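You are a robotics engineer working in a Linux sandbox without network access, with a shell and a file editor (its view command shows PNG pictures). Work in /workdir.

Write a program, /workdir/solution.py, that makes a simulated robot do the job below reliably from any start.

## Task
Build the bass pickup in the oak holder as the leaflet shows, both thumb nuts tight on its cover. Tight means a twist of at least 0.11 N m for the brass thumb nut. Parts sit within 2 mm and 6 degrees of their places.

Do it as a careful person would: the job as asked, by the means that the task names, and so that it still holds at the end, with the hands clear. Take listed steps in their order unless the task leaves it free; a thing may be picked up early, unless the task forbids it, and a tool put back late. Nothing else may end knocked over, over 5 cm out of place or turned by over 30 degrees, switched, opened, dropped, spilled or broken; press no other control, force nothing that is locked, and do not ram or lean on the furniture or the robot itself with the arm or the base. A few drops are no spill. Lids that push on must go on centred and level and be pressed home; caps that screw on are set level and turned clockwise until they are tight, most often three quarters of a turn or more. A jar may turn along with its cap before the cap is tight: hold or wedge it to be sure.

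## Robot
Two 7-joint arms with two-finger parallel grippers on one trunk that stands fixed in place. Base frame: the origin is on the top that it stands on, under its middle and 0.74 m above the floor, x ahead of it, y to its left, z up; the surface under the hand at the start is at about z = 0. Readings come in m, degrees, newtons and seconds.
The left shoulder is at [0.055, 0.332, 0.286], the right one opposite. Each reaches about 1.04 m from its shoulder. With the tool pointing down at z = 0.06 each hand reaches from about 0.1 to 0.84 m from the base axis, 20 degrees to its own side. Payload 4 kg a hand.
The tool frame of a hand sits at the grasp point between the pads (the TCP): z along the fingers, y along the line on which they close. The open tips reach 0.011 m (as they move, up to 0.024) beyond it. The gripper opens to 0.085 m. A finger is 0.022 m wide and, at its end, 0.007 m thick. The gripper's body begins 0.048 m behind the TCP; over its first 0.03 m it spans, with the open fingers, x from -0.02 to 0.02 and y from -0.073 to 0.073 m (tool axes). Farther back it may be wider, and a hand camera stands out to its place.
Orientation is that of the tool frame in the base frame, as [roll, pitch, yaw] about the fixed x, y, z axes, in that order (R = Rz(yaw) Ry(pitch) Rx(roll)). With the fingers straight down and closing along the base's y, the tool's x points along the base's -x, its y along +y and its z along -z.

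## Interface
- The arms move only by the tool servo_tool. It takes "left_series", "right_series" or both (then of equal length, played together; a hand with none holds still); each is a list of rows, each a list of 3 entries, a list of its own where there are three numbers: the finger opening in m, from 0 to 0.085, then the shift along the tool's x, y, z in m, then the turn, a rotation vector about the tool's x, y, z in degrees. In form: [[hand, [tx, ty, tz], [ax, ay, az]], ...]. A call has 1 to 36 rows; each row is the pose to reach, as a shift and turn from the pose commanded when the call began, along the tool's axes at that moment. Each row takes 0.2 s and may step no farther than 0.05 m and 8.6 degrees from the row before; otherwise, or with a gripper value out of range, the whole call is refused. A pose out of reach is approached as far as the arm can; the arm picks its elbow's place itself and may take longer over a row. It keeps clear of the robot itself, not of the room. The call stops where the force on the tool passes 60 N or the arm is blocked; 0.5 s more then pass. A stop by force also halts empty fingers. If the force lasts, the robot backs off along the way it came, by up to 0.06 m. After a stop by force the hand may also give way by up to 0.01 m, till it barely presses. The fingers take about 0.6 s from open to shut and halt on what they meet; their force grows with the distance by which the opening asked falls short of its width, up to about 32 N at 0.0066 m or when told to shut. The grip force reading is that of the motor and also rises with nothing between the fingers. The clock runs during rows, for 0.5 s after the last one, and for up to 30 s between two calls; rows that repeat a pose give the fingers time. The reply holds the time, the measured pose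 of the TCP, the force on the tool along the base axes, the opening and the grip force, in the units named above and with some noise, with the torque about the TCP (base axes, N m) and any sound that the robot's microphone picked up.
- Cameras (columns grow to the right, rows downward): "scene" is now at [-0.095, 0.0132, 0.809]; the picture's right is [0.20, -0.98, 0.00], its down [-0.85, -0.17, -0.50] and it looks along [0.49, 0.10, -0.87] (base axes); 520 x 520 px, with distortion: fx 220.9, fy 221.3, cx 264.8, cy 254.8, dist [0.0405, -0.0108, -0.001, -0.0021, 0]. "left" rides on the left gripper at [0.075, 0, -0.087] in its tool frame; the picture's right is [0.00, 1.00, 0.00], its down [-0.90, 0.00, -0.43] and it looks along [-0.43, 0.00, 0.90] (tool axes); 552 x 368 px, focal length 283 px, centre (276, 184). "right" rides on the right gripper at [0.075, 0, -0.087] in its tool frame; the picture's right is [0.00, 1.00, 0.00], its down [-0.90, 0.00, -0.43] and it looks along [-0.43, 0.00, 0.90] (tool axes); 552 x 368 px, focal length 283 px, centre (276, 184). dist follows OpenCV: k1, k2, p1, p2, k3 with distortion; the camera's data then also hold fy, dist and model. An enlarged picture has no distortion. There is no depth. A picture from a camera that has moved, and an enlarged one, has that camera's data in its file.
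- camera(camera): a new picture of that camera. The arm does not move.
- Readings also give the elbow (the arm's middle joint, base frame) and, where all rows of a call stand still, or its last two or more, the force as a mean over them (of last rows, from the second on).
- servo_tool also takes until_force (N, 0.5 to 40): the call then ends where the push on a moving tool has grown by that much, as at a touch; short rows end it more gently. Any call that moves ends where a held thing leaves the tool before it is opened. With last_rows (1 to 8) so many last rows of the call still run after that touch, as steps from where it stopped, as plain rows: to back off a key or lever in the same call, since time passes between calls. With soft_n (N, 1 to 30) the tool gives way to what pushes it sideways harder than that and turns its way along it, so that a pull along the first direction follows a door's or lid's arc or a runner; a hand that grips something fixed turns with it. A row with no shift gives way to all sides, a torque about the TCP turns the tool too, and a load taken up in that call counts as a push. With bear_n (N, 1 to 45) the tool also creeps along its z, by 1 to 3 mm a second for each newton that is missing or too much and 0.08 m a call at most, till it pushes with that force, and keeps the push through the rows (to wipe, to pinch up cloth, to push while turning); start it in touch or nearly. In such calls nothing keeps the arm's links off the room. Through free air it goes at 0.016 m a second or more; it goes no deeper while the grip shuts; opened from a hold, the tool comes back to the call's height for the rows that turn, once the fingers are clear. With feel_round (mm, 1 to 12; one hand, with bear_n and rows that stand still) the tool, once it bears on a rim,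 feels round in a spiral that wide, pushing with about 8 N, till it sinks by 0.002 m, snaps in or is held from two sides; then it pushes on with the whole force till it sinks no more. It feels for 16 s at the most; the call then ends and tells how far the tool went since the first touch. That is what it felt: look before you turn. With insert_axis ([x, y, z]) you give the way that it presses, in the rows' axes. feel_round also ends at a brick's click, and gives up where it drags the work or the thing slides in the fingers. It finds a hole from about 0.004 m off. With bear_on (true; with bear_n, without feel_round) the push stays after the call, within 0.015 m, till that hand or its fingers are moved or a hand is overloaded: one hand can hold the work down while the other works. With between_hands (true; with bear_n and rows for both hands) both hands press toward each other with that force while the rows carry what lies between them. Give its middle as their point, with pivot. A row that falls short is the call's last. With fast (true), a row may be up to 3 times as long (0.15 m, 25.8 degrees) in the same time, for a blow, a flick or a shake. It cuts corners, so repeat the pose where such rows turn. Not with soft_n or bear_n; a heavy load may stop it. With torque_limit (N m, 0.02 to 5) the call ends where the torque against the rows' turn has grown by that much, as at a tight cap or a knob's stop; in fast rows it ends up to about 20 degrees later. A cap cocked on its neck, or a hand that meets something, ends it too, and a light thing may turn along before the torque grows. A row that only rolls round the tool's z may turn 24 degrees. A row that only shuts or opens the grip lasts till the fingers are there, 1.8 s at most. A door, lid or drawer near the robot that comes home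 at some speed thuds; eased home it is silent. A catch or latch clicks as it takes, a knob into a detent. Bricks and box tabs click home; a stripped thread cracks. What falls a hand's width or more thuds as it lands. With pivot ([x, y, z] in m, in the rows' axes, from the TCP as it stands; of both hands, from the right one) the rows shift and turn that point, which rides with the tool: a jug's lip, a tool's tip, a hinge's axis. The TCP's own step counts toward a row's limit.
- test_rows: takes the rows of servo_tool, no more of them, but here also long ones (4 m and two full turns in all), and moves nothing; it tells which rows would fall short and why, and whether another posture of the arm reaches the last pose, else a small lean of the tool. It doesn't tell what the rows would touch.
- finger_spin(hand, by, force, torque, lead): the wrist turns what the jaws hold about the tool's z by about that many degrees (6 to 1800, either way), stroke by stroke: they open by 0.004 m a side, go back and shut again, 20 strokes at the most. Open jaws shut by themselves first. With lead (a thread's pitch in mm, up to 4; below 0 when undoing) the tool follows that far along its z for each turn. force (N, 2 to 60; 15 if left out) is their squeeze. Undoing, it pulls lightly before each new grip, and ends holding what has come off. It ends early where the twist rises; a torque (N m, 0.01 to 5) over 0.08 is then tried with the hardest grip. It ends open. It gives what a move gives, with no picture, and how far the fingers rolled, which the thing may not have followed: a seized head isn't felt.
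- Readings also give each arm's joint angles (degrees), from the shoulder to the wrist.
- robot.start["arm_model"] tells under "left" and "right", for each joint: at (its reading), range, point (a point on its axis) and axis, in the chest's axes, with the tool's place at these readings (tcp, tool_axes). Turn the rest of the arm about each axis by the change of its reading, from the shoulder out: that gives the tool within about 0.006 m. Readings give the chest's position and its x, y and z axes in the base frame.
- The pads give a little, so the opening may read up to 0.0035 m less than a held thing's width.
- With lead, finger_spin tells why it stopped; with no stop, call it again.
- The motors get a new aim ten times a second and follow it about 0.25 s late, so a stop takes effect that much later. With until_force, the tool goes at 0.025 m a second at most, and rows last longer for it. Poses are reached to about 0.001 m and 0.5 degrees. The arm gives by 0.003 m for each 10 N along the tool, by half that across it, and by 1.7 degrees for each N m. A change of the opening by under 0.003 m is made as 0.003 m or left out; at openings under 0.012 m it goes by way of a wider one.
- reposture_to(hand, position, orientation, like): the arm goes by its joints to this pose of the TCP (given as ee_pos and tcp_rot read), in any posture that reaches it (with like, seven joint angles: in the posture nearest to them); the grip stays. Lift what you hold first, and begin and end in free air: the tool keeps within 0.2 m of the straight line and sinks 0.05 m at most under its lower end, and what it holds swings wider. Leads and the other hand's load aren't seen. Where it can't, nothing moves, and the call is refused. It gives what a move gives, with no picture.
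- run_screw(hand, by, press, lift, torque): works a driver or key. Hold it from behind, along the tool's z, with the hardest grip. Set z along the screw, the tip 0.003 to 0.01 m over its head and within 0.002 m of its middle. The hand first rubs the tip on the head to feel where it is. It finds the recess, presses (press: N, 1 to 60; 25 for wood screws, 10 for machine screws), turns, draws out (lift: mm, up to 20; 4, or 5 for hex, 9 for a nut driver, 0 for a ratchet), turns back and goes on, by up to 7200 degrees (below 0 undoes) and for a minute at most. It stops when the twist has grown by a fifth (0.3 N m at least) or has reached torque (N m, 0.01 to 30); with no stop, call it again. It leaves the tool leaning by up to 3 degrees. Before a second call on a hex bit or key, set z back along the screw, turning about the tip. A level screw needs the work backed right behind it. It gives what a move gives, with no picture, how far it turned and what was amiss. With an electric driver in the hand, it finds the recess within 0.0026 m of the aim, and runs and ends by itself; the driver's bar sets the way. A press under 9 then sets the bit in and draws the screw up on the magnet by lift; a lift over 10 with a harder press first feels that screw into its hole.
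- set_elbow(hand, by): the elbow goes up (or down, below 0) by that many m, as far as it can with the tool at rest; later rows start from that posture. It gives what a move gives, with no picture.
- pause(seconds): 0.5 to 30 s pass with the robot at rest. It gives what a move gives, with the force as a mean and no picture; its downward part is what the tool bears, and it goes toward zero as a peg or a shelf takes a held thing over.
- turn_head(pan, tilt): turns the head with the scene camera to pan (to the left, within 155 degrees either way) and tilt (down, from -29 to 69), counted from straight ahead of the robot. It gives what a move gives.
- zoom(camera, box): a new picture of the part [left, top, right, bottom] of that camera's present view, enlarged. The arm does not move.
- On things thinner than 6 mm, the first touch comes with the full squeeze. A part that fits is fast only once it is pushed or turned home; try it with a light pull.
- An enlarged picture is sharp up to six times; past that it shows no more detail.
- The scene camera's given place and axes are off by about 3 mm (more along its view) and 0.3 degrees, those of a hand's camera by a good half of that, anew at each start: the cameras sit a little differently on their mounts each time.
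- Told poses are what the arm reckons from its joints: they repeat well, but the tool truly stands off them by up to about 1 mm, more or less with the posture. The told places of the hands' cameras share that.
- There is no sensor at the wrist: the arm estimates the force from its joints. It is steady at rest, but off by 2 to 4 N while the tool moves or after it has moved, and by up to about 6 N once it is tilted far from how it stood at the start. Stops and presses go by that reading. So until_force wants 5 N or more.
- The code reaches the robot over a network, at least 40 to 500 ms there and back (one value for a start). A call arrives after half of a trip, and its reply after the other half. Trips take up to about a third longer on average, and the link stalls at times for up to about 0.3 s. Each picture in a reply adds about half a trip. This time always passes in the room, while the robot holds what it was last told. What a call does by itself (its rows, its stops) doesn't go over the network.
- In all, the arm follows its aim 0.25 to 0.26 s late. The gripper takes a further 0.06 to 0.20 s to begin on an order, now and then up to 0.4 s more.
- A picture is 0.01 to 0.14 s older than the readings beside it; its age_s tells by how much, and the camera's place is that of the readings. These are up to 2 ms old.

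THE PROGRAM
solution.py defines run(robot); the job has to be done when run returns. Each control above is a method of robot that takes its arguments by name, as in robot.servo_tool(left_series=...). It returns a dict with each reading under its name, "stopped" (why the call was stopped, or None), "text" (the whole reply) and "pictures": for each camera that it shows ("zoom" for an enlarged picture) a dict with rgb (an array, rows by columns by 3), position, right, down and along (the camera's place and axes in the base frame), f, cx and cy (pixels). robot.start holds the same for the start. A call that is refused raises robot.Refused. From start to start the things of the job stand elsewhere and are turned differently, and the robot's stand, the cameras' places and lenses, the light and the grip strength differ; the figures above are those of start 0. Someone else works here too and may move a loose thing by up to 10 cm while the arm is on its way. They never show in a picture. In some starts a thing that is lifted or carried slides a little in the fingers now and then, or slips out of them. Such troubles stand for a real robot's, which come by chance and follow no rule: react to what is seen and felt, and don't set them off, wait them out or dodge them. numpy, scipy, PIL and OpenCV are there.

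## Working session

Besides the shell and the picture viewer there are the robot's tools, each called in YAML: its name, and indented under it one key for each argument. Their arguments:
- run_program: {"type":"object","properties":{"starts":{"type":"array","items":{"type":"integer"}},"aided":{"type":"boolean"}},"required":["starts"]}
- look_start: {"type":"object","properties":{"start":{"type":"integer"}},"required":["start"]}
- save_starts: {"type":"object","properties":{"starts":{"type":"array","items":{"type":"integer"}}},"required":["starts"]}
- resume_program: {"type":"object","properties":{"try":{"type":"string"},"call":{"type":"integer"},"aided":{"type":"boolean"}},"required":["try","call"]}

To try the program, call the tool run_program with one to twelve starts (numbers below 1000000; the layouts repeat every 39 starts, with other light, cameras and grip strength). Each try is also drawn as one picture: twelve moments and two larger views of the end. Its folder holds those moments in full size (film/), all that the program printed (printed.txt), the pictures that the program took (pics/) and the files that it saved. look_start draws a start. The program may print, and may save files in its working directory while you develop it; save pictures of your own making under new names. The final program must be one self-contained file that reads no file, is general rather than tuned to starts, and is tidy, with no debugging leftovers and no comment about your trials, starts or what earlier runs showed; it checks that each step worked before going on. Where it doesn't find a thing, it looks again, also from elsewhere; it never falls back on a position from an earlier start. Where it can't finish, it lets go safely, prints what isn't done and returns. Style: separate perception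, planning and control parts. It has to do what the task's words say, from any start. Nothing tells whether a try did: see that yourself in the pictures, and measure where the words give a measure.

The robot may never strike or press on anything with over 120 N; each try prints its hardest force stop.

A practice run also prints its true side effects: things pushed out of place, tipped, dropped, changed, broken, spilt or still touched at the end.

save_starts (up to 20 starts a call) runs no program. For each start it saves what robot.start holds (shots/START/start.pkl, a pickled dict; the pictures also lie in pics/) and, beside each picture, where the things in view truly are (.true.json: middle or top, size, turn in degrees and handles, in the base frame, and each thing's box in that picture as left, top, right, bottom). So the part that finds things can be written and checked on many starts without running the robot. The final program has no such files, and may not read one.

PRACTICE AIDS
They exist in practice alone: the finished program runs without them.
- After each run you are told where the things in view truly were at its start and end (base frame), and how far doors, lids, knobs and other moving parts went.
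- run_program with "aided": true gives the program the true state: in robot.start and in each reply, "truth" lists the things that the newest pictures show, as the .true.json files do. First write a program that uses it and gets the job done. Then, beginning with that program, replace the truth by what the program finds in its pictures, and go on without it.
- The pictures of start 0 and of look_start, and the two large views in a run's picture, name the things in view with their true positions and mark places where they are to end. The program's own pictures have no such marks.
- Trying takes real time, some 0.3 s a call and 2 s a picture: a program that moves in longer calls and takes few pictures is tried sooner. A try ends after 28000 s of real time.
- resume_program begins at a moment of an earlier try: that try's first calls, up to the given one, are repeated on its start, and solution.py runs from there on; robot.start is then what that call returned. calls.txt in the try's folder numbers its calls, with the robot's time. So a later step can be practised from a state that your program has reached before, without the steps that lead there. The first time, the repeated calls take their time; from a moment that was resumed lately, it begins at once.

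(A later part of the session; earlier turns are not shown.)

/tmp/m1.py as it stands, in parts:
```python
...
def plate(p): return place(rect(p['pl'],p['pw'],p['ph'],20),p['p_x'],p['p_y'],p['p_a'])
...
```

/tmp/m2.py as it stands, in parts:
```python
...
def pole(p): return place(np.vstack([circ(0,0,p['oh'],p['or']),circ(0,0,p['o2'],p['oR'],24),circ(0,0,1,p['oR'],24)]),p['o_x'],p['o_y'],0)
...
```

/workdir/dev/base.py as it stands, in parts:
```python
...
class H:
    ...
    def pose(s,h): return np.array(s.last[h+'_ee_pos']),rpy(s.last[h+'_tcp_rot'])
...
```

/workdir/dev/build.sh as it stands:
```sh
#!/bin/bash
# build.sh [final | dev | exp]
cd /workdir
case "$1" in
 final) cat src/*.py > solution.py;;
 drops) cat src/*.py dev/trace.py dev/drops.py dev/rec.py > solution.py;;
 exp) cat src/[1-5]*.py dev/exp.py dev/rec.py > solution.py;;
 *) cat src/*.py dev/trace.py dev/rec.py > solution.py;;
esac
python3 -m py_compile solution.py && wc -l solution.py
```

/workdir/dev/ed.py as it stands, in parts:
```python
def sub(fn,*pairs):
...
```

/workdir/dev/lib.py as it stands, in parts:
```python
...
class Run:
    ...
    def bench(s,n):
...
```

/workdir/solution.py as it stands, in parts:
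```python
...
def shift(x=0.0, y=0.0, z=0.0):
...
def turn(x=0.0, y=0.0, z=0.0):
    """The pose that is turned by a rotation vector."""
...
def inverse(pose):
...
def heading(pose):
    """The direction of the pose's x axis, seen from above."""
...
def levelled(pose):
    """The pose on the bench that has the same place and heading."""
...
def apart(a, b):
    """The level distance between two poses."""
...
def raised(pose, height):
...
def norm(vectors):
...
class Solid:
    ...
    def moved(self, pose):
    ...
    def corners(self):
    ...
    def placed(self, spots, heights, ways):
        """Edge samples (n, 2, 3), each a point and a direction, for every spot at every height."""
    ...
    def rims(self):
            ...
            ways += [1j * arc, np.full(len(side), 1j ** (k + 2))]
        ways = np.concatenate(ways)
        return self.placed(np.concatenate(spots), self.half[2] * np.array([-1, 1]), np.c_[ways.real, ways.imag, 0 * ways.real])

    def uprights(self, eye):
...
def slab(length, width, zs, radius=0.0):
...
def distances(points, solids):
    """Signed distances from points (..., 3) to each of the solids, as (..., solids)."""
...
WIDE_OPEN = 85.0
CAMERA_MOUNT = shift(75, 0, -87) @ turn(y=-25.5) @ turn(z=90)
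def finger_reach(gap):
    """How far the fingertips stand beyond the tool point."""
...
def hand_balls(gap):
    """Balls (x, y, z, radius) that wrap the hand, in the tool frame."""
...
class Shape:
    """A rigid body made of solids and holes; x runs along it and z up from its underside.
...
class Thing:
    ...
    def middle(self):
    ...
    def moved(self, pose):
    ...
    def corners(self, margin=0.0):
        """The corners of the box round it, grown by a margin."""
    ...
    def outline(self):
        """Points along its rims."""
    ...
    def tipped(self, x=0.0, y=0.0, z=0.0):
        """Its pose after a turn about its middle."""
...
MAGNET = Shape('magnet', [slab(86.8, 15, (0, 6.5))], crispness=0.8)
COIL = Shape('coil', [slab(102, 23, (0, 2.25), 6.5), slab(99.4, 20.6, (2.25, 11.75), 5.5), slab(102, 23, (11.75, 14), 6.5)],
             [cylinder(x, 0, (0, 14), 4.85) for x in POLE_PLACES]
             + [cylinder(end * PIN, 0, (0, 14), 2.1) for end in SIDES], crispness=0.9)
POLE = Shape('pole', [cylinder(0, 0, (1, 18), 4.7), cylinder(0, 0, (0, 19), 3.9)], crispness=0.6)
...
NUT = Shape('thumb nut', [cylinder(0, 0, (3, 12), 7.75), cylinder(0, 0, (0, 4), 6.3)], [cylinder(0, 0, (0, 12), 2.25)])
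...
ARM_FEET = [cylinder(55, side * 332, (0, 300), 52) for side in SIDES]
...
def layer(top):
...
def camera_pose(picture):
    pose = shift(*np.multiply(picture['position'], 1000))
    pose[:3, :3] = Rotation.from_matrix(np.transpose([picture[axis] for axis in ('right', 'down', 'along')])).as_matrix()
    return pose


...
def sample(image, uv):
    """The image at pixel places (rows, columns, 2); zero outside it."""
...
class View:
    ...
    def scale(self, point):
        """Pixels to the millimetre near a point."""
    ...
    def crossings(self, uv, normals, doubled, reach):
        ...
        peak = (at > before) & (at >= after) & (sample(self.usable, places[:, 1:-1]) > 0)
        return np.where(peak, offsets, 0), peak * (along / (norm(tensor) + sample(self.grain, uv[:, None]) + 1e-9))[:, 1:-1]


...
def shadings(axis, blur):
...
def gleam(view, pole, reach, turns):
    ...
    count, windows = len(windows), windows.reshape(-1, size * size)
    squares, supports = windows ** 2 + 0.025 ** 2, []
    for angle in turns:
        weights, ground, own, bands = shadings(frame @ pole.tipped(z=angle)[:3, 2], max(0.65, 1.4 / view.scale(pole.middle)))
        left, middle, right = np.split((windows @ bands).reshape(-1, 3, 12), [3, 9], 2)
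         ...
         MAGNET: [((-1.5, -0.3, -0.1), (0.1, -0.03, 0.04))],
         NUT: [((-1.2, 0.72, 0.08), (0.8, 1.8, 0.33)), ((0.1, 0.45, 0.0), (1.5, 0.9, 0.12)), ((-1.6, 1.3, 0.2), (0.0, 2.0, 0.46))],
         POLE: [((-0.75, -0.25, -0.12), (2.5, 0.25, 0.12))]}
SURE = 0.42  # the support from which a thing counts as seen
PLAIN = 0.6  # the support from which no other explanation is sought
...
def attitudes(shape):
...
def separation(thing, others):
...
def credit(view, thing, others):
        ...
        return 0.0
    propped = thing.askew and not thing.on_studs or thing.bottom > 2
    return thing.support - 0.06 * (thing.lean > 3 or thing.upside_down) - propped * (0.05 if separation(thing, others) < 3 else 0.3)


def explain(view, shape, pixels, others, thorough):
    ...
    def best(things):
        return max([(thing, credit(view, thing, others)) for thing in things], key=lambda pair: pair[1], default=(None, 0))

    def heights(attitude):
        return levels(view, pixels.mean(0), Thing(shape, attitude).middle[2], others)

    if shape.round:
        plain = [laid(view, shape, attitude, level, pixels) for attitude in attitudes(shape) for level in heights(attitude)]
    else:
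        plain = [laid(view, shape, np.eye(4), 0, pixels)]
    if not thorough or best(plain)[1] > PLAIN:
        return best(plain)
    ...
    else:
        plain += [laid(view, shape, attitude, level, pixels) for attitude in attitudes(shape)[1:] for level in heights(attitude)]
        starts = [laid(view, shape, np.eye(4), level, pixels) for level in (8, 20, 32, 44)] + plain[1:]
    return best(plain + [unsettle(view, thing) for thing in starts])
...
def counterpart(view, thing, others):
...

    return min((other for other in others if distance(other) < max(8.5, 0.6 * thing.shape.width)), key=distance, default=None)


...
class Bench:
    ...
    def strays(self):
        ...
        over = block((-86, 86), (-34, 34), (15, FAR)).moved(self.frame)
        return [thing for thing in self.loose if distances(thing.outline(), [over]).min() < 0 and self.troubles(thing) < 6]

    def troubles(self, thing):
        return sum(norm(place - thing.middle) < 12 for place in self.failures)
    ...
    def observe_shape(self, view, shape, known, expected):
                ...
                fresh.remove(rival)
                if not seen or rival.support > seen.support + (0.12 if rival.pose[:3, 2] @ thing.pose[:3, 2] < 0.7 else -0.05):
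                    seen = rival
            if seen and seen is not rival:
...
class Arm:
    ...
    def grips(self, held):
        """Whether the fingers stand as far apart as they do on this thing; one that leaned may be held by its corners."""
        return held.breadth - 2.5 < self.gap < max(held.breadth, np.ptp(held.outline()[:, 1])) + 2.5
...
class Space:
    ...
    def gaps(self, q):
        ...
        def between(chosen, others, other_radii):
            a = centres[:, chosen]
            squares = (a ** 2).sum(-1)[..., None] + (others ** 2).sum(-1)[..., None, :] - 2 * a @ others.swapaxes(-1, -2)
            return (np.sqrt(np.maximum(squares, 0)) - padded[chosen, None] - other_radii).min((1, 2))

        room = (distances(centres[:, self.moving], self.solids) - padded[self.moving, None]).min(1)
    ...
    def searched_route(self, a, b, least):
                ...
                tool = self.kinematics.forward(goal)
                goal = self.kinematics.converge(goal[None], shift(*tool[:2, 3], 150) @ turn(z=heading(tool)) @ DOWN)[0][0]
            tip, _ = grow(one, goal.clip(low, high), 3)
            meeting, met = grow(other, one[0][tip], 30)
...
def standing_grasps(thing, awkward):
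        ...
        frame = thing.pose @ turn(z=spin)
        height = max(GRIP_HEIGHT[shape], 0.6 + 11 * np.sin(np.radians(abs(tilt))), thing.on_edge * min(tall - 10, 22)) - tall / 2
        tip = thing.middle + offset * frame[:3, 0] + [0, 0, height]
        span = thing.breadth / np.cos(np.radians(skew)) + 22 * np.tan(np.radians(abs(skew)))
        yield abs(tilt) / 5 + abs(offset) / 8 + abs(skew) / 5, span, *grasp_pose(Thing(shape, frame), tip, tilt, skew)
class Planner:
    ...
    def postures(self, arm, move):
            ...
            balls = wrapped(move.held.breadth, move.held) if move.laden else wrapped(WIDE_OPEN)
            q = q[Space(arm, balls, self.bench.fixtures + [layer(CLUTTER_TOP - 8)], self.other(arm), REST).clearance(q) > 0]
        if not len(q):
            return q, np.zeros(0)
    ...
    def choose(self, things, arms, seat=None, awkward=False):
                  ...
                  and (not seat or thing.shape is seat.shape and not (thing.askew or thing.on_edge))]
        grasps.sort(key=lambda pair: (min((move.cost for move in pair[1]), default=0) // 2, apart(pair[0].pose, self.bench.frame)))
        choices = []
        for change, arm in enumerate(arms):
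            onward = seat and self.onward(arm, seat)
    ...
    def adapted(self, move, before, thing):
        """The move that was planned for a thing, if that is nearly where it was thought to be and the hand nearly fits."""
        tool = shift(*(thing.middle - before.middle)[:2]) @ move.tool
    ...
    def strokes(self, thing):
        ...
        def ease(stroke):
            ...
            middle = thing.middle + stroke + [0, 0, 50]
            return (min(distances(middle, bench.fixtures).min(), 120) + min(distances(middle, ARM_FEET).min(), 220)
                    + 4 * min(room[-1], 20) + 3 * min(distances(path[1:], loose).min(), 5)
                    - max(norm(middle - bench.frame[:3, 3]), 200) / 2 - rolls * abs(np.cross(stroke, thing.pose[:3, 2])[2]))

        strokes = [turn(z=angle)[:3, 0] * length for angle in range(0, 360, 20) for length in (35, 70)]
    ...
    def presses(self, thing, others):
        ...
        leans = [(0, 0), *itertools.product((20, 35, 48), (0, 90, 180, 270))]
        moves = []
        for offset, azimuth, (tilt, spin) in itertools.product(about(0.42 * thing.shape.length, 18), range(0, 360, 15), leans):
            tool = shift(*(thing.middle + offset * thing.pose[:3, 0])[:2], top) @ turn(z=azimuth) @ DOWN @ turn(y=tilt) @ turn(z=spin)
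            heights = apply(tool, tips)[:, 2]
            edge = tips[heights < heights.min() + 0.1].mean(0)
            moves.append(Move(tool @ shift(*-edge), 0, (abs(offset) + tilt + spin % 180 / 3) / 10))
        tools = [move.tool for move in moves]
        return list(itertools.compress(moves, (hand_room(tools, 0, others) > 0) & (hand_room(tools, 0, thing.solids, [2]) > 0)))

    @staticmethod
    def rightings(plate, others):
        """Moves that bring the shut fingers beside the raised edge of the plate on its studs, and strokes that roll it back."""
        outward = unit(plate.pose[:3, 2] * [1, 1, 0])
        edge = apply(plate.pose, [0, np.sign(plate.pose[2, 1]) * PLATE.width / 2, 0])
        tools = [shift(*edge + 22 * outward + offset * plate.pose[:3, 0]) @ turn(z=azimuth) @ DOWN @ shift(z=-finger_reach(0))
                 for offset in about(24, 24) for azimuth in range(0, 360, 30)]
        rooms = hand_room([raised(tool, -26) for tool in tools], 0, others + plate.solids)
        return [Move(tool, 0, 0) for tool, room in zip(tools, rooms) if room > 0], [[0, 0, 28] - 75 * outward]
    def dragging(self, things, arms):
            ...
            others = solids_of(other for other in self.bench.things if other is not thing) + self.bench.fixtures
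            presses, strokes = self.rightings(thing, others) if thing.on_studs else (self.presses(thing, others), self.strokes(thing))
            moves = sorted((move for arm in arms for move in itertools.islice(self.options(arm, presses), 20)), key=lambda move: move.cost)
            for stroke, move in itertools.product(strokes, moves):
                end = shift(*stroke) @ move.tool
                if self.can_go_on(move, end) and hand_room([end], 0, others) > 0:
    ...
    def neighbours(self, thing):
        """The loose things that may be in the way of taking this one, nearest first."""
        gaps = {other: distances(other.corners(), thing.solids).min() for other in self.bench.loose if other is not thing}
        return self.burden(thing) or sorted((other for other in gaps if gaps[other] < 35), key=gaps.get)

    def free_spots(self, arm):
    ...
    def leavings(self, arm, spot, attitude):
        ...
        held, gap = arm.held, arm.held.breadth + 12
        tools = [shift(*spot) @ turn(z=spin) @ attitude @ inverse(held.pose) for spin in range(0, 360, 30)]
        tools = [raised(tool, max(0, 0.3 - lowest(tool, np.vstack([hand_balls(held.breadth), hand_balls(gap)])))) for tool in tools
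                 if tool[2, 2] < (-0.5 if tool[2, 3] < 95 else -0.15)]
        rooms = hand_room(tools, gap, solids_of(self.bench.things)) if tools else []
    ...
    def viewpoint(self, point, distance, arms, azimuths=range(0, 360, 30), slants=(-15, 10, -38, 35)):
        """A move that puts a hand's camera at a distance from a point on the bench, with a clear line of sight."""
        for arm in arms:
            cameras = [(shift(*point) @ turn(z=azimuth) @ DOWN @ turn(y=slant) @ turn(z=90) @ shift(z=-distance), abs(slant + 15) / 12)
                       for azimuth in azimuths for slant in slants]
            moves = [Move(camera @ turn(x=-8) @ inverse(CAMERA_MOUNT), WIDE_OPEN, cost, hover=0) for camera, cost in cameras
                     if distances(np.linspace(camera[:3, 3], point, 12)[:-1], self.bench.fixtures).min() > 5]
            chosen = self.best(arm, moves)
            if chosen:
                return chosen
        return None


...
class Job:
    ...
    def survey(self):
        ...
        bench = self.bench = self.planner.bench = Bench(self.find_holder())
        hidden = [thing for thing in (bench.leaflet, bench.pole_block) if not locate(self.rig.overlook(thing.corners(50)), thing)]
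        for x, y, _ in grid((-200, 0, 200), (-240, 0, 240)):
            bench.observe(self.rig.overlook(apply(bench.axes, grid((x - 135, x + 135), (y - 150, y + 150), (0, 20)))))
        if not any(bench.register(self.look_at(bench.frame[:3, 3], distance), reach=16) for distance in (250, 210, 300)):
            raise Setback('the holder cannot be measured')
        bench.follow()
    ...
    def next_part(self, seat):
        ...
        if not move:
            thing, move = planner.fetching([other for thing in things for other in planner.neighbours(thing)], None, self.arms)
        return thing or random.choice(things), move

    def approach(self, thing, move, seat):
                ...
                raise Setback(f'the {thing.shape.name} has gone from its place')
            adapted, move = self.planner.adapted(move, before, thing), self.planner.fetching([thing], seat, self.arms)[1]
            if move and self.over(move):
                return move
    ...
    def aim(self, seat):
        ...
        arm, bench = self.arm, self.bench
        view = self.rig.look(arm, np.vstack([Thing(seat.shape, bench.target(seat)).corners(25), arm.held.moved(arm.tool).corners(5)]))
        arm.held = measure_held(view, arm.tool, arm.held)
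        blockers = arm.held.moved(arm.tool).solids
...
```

```bash
cd /workdir && cat dev/ed.py && cat > /tmp/tidy.py <<'E'
exec(open('/workdir/dev/ed.py').read())
sub('10',"""        ways = np.concatenate(ways)
        return self.placed(np.concatenate(spots), self.half[2] * np.array([-1, 1]), np.c_[ways.real, ways.imag, 0 * ways.real])
""","""        spots, ways = np.concatenate(spots), np.concatenate(ways)
        return self.placed(spots, self.half[2] * np.array([-1, 1]), np.c_[ways.real, ways.imag, 0 * ways.real])
""")
sub('20',"""COIL = Shape('coil', [slab(102, 23, (0, 2.25), 6.5), slab(99.4, 20.6, (2.25, 11.75), 5.5), slab(102, 23, (11.75, 14), 6.5)],
""","""COIL = Shape('coil', [slab(102, 23, (0, 2.25), 6.5), slab(99.4, 20.6, (2.25, 11.75), 5.5),
                      slab(102, 23, (11.75, 14), 6.5)],
""")
sub('30',"""    pose[:3, :3] = Rotation.from_matrix(np.transpose([picture[axis] for axis in ('right', 'down', 'along')])).as_matrix()
""","""    pose[:3, :3] = Rotation.from_matrix(np.c_[picture['right'], picture['down'], picture['along']]).as_matrix()
""","""        return np.where(peak, offsets, 0), peak * (along / (norm(tensor) + sample(self.grain, uv[:, None]) + 1e-9))[:, 1:-1]
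""","""        strengths = along / (norm(tensor) + sample(self.grain, uv[:, None]) + 1e-9)
        return np.where(peak, offsets, 0), peak * strengths[:, 1:-1]
""","""    squares, supports = windows ** 2 + 0.025 ** 2, []
""","""    squares, blur, supports = windows ** 2 + 0.025 ** 2, max(0.65, 1.4 / view.scale(pole.middle)), []
""","""shadings(frame @ pole.tipped(z=angle)[:3, 2], max(0.65, 1.4 / view.scale(pole.middle)))""","""shadings(frame @ pole.tipped(z=angle)[:3, 2], blur)""")
sub('31',"""         NUT: [((-1.2, 0.72, 0.08), (0.8, 1.8, 0.33)), ((0.1, 0.45, 0.0), (1.5, 0.9, 0.12)), ((-1.6, 1.3, 0.2), (0.0, 2.0, 0.46))],
""","""         NUT: [((-1.2, 0.72, 0.08), (0.8, 1.8, 0.33)),
               ((0.1, 0.45, 0.0), (1.5, 0.9, 0.12)), ((-1.6, 1.3, 0.2), (0.0, 2.0, 0.46))],  # its gleam and its shade
""","""    propped = thing.askew and not thing.on_studs or thing.bottom > 2
    return thing.support - 0.06 * (thing.lean > 3 or thing.upside_down) - propped * (0.05 if separation(thing, others) < 3 else 0.3)
""","""    overturned = thing.lean > 3 or thing.upside_down
    propped = thing.askew and not thing.on_studs or thing.bottom > 2
    return thing.support - 0.06 * overturned - propped * (0.05 if separation(thing, others) < 3 else 0.3)
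""","""        return max([(thing, credit(view, thing, others)) for thing in things], key=lambda pair: pair[1], default=(None, 0))

    def heights(attitude):
        return levels(view, pixels.mean(0), Thing(shape, attitude).middle[2], others)

    if shape.round:
        plain = [laid(view, shape, attitude, level, pixels) for attitude in attitudes(shape) for level in heights(attitude)]
    else:
        plain = [laid(view, shape, np.eye(4), 0, pixels)]
""","""        credits = [(thing, credit(view, thing, others)) for thing in things]
        return max(credits, key=lambda pair: pair[1], default=(None, 0))

    def at_rest(ways):
        return [laid(view, shape, attitude, level, pixels) for attitude in ways
                for level in levels(view, pixels.mean(0), Thing(shape, attitude).middle[2], others)]

    plain = at_rest(attitudes(shape)) if shape.round else [laid(view, shape, np.eye(4), 0, pixels)]
""","""        plain += [laid(view, shape, attitude, level, pixels) for attitude in attitudes(shape)[1:] for level in heights(attitude)]
""","""        plain += at_rest(attitudes(shape)[1:])
""","""    return min((other for other in others if distance(other) < max(8.5, 0.6 * thing.shape.width)), key=distance, default=None)
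""","""    near = [other for other in others if distance(other) < max(8.5, 0.6 * thing.shape.width)]
    return min(near, key=distance, default=None)
""","""        return [thing for thing in self.loose if distances(thing.outline(), [over]).min() < 0 and self.troubles(thing) < 6]
""","""        return [thing for thing in self.loose
                if distances(thing.outline(), [over]).min() < 0 and self.troubles(thing) < 6]
""","""                if not seen or rival.support > seen.support + (0.12 if rival.pose[:3, 2] @ thing.pose[:3, 2] < 0.7 else -0.05):
""","""                alike = rival.pose[:3, 2] @ thing.pose[:3, 2] >= 0.7
                if not seen or rival.support > seen.support + (-0.05 if alike else 0.12):
""")
sub('40','''"""Whether the fingers stand as far apart as they do on this thing; one that leaned may be held by its corners."""''',
'''"""Whether the fingers stand as far apart as they do on this thing; one that leaned is held by its corners."""''',
"""            squares = (a ** 2).sum(-1)[..., None] + (others ** 2).sum(-1)[..., None, :] - 2 * a @ others.swapaxes(-1, -2)
""","""            squares = (a ** 2).sum(-1)[..., None] + (others ** 2).sum(-1)[..., None, :]
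            squares -= 2 * a @ others.swapaxes(-1, -2)
""","""                goal = self.kinematics.converge(goal[None], shift(*tool[:2, 3], 150) @ turn(z=heading(tool)) @ DOWN)[0][0]
""","""                goal = self.kinematics.converge(goal[None], raised(levelled(tool), 150) @ DOWN)[0][0]
""")
sub('41',"""        height = max(GRIP_HEIGHT[shape], 0.6 + 11 * np.sin(np.radians(abs(tilt))), thing.on_edge * min(tall - 10, 22)) - tall / 2
        tip = thing.middle + offset * frame[:3, 0] + [0, 0, height]
""","""        height = max(GRIP_HEIGHT[shape], 0.6 + 11 * np.sin(np.radians(abs(tilt))), thing.on_edge * min(tall - 10, 22))
        tip = thing.middle + offset * frame[:3, 0] + [0, 0, height - tall / 2]
""","""            q = q[Space(arm, balls, self.bench.fixtures + [layer(CLUTTER_TOP - 8)], self.other(arm), REST).clearance(q) > 0]
""","""            space = Space(arm, balls, self.bench.fixtures + [layer(CLUTTER_TOP - 8)], self.other(arm), REST)
            q = q[space.clearance(q) > 0]
""","""        grasps.sort(key=lambda pair: (min((move.cost for move in pair[1]), default=0) // 2, apart(pair[0].pose, self.bench.frame)))
""","""        grasps.sort(key=lambda pair: (min((move.cost for move in pair[1]), default=0) // 2,
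                                      apart(pair[0].pose, self.bench.frame)))
""",'''"""The move that was planned for a thing, if that is nearly where it was thought to be and the hand nearly fits."""''',
'''"""The move that was planned for a thing, if that is nearly where it was expected and the hand nearly fits."""''',
"""            return (min(distances(middle, bench.fixtures).min(), 120) + min(distances(middle, ARM_FEET).min(), 220)
                    + 4 * min(room[-1], 20) + 3 * min(distances(path[1:], loose).min(), 5)
                    - max(norm(middle - bench.frame[:3, 3]), 200) / 2 - rolls * abs(np.cross(stroke, thing.pose[:3, 2])[2]))
""","""            sideways = abs(np.cross(stroke, thing.pose[:3, 2])[2])
            return (min(distances(middle, bench.fixtures).min(), 120) + min(distances(middle, ARM_FEET).min(), 220)
                    + 4 * min(room[-1], 20) + 3 * min(distances(path[1:], loose).min(), 5)
                    - max(norm(middle - bench.frame[:3, 3]), 200) / 2 - rolls * sideways)
""","""        moves = []
        for offset, azimuth, (tilt, spin) in itertools.product(about(0.42 * thing.shape.length, 18), range(0, 360, 15), leans):
            tool = shift(*(thing.middle + offset * thing.pose[:3, 0])[:2], top) @ turn(z=azimuth) @ DOWN @ turn(y=tilt) @ turn(z=spin)
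""","""        offsets, moves = about(0.42 * thing.shape.length, 18), []
        for offset, azimuth, (tilt, spin) in itertools.product(offsets, range(0, 360, 15), leans):
            x, y, _ = thing.middle + offset * thing.pose[:3, 0]
            tool = shift(x, y, top) @ turn(z=azimuth) @ DOWN @ turn(y=tilt) @ turn(z=spin)
""","""        return list(itertools.compress(moves, (hand_room(tools, 0, others) > 0) & (hand_room(tools, 0, thing.solids, [2]) > 0)))
""","""        rooms = np.minimum(hand_room(tools, 0, others), hand_room(tools, 0, thing.solids, [2]))
        return [move for move, room in zip(moves, rooms) if room > 0]
""",'''"""Moves that bring the shut fingers beside the raised edge of the plate on its studs, and strokes that roll it back."""''',
'''"""Moves that bring the shut fingers beside the raised edge of a plate on its studs, and strokes to roll it."""''',
"""        tools = [shift(*edge + 22 * outward + offset * plate.pose[:3, 0]) @ turn(z=azimuth) @ DOWN @ shift(z=-finger_reach(0))
                 for offset in about(24, 24) for azimuth in range(0, 360, 30)]
""","""        tips = [edge + 22 * outward + offset * plate.pose[:3, 0] for offset in about(24, 24)]
        tools = [shift(*tip) @ turn(z=azimuth) @ DOWN @ shift(z=-finger_reach(0))
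                 for tip in tips for azimuth in range(0, 360, 30)]
""","""            presses, strokes = self.rightings(thing, others) if thing.on_studs else (self.presses(thing, others), self.strokes(thing))
            moves = sorted((move for arm in arms for move in itertools.islice(self.options(arm, presses), 20)), key=lambda move: move.cost)
            for stroke, move in itertools.product(strokes, moves):
""","""            if thing.on_studs:
                presses, strokes = self.rightings(thing, others)
            else:
                presses, strokes = self.presses(thing, others), self.strokes(thing)
            moves = [move for arm in arms for move in itertools.islice(self.options(arm, presses), 20)]
            for stroke, move in itertools.product(strokes, sorted(moves, key=lambda move: move.cost)):
""","""        gaps = {other: distances(other.corners(), thing.solids).min() for other in self.bench.loose if other is not thing}
""","""        gaps = {other: distances(other.corners(), thing.solids).min()
                for other in self.bench.loose if other is not thing}
""","""        tools = [shift(*spot) @ turn(z=spin) @ attitude @ inverse(held.pose) for spin in range(0, 360, 30)]
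        tools = [raised(tool, max(0, 0.3 - lowest(tool, np.vstack([hand_balls(held.breadth), hand_balls(gap)])))) for tool in tools
""","""        balls = np.vstack([hand_balls(held.breadth), hand_balls(gap)])
        tools = [shift(*spot) @ turn(z=spin) @ attitude @ inverse(held.pose) for spin in range(0, 360, 30)]
        tools = [raised(tool, max(0, 0.3 - lowest(tool, balls))) for tool in tools
""","""        for arm in arms:
            cameras = [(shift(*point) @ turn(z=azimuth) @ DOWN @ turn(y=slant) @ turn(z=90) @ shift(z=-distance), abs(slant + 15) / 12)
                       for azimuth in azimuths for slant in slants]
            moves = [Move(camera @ turn(x=-8) @ inverse(CAMERA_MOUNT), WIDE_OPEN, cost, hover=0) for camera, cost in cameras
                     if distances(np.linspace(camera[:3, 3], point, 12)[:-1], self.bench.fixtures).min() > 5]
            chosen = self.best(arm, moves)
            if chosen:
                return chosen
        return None
""","""        moves = []
        for azimuth, slant in itertools.product(azimuths, slants):
            camera = shift(*point) @ turn(z=azimuth) @ DOWN @ turn(y=slant) @ turn(z=90) @ shift(z=-distance)
            if distances(np.linspace(camera[:3, 3], point, 12)[:-1], self.bench.fixtures).min() > 5:
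                tool = camera @ turn(x=-8) @ inverse(CAMERA_MOUNT)
                moves.append(Move(tool, WIDE_OPEN, abs(slant + 15) / 12, hover=0))
        return next(filter(None, (self.best(arm, moves) for arm in arms)), None)
""")
sub('60',"""        hidden = [thing for thing in (bench.leaflet, bench.pole_block) if not locate(self.rig.overlook(thing.corners(50)), thing)]
""","""        hidden = [thing for thing in (bench.leaflet, bench.pole_block)
                  if not locate(self.rig.overlook(thing.corners(50)), thing)]
""","""        if not any(bench.register(self.look_at(bench.frame[:3, 3], distance), reach=16) for distance in (250, 210, 300)):
""","""        views = (self.look_at(bench.frame[:3, 3], distance) for distance in (250, 210, 300))
        if not any(bench.register(view, reach=16) for view in views):
""","""            thing, move = planner.fetching([other for thing in things for other in planner.neighbours(thing)], None, self.arms)
""","""            neighbours = [other for thing in things for other in planner.neighbours(thing)]
            thing, move = planner.fetching(neighbours, None, self.arms)
""","""            adapted, move = self.planner.adapted(move, before, thing), self.planner.fetching([thing], seat, self.arms)[1]
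""","""            adapted = self.planner.adapted(move, before, thing)
            _, move = self.planner.fetching([thing], seat, self.arms)
""","""        view = self.rig.look(arm, np.vstack([Thing(seat.shape, bench.target(seat)).corners(25), arm.held.moved(arm.tool).corners(5)]))
""","""        seated = Thing(seat.shape, bench.target(seat))
        view = self.rig.look(arm, np.vstack([seated.corners(25), arm.held.moved(arm.tool).corners(5)]))
""")
import glob
fs=sorted(glob.glob('/workdir/src/*.py'))
for i,f in enumerate(fs):
    s=open(f).read().strip('\n')+'\n'
    open(f,'w').write(s+('\n\n' if i<len(fs)-1 else ''))
E
python3 /tmp/tidy.py && dev/build.sh final && awk 'length>120 {print FILENAME":"FNR": "$0}' src/*.py; python3 - <<'E'
import re
s=open('/workdir/solution.py').read()
print([m.start() for m in re.finditer(r'\n\n\n\n',s)], re.findall(r'[ \t]+\n',s))
E
grep -n "random\b\|Counter\|contextlib\|cached_property\|replace(" solution.py | cut -c1-100 | head -30
```

```text
def sub(fn,*pairs):
    import glob;fn=glob.glob('/workdir/src/%s*'%fn)[0] if '/' not in fn else fn
    s=open(fn).read()
    for a,b in zip(pairs[::2],pairs[1::2]):
        assert a in s,(fn,a)
        s=s.replace(a,b)
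    open(fn,'w').write(s)
def between(fn,a,b,new):
    import glob;fn=glob.glob('/workdir/src/%s*'%fn)[0] if '/' not in fn else fn
    s=open(fn).read();i=s.index(a);j=s.index(b,i) if b else len(s)
    open(fn,'w').write(s[:i]+new+s[j:])
2255 solution.py
[] []
12:import contextlib
14:import random
15:from collections import Counter
17:from functools import cached_property
447:    @cached_property
1251:        """A route found by growing random trees from both ends, then shortened."""
1252:        chance = np.random.default_rng(0)
1276:            goal = chance.normal(a + chance.random() * (b - a), chance.uniform(15, 70) / (1 + s
1292:            a, b = (path[k] + chance.random() * (path[k + 1] - path[k]) for k in (i, j))
1479:                    yield replace(move, cost=costs.min(), arm=arm, q=q[costs.argmin()])
1496:        penalties += 3 * min(troubles, 3) * np.random.default_rng(troubles).random(len(tools))
1530:        options = [replace(move, cost=cost + norm(q) / 10 + 6 * change, arm=arm, q=q) for chang
1590:        return replace(move, tool=tool) if near and hand_room([tool], move.gap, others)[0] > -1
1653:                    return thing, replace(move, stroke=stroke)
1964:            with contextlib.suppress(Setback):
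1986:            with contextlib.suppress(Setback):
2000:        return thing or random.choice(things), move
2007:            before = replace(thing)
2212:            setbacks = Counter()
2227:        with contextlib.suppress(Setback):
2231:        with contextlib.suppress(Setback):
```

```bash
cd /workdir && grep -l Traceback runs/02*/printed.txt runs/03*/printed.txt; dev/build.sh dev; df -h /workdir | tail -1; cat dev/stats.py
```

```text
runs/031_start10/printed.txt
runs/032_start33/printed.txt
2360 solution.py
/dev/vda        252G  6.0G   76G   8% /
import glob,re,sys,collections,numpy as np
ins=collections.defaultdict(list);held=collections.defaultdict(list);reg=[];insp=collections.defaultdict(list);hs=collections.defaultdict(list)
for d in sorted(sum((glob.glob('/workdir/runs/%s_start*'%a) for a in sys.argv[1:]),[])):
    low=[];H=[]
    for l in open(d+'/log.txt'):
        w=l.split()
        if w[2]=='bring': low=[]
        if w[2]=='lower': low.append(float(w[3]))
        if w[2]=='held': H.append((eval(l[l.index('['):l.index(']')+1]),float(w[-1][1:])))
        if w[2]=='register': reg.append(float(w[3][1:]))
        if w[2]=='insert':
            k=re.sub(r'(far|near|left|right) | \d','',' '.join(w[3:-1]));ins[k].append((len(low),low[-1],w[-1],d[-7:].split('start')[-1]+':'+w[0]))
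            held[k]+=[h[0] for h in H];hs[k]+=[h[1] for h in H];H=[]
        if w[2]=='inspect': last=(w[3],eval(l[l.index('['):l.index(']')+1]),float(w[-1][1:]),d.split('start')[-1]+':'+w[0]);insp['all'].append(last)
np.set_printoptions(precision=2,suppress=True)
for k,v in ins.items():
    print(k.ljust(10),len(v),'end',np.percentile([x[1] for x in v],[0,50,100]),'retries',[(x[3],x[0],x[2][0]) for x in v if x[0]>2][:14])
    print('     held mean',np.mean(held[k],0),'sd',np.std(held[k],0),'s',np.percentile(hs[k],[0,5,50]))
print('register',np.percentile(reg,[0,2,10,50]),'low',sum(r<=.3 for r in reg),len(reg))
print('inspect',len(insp['all']),[x[1:] for x in insp['all'] if x[0]=='False'][:12])
```

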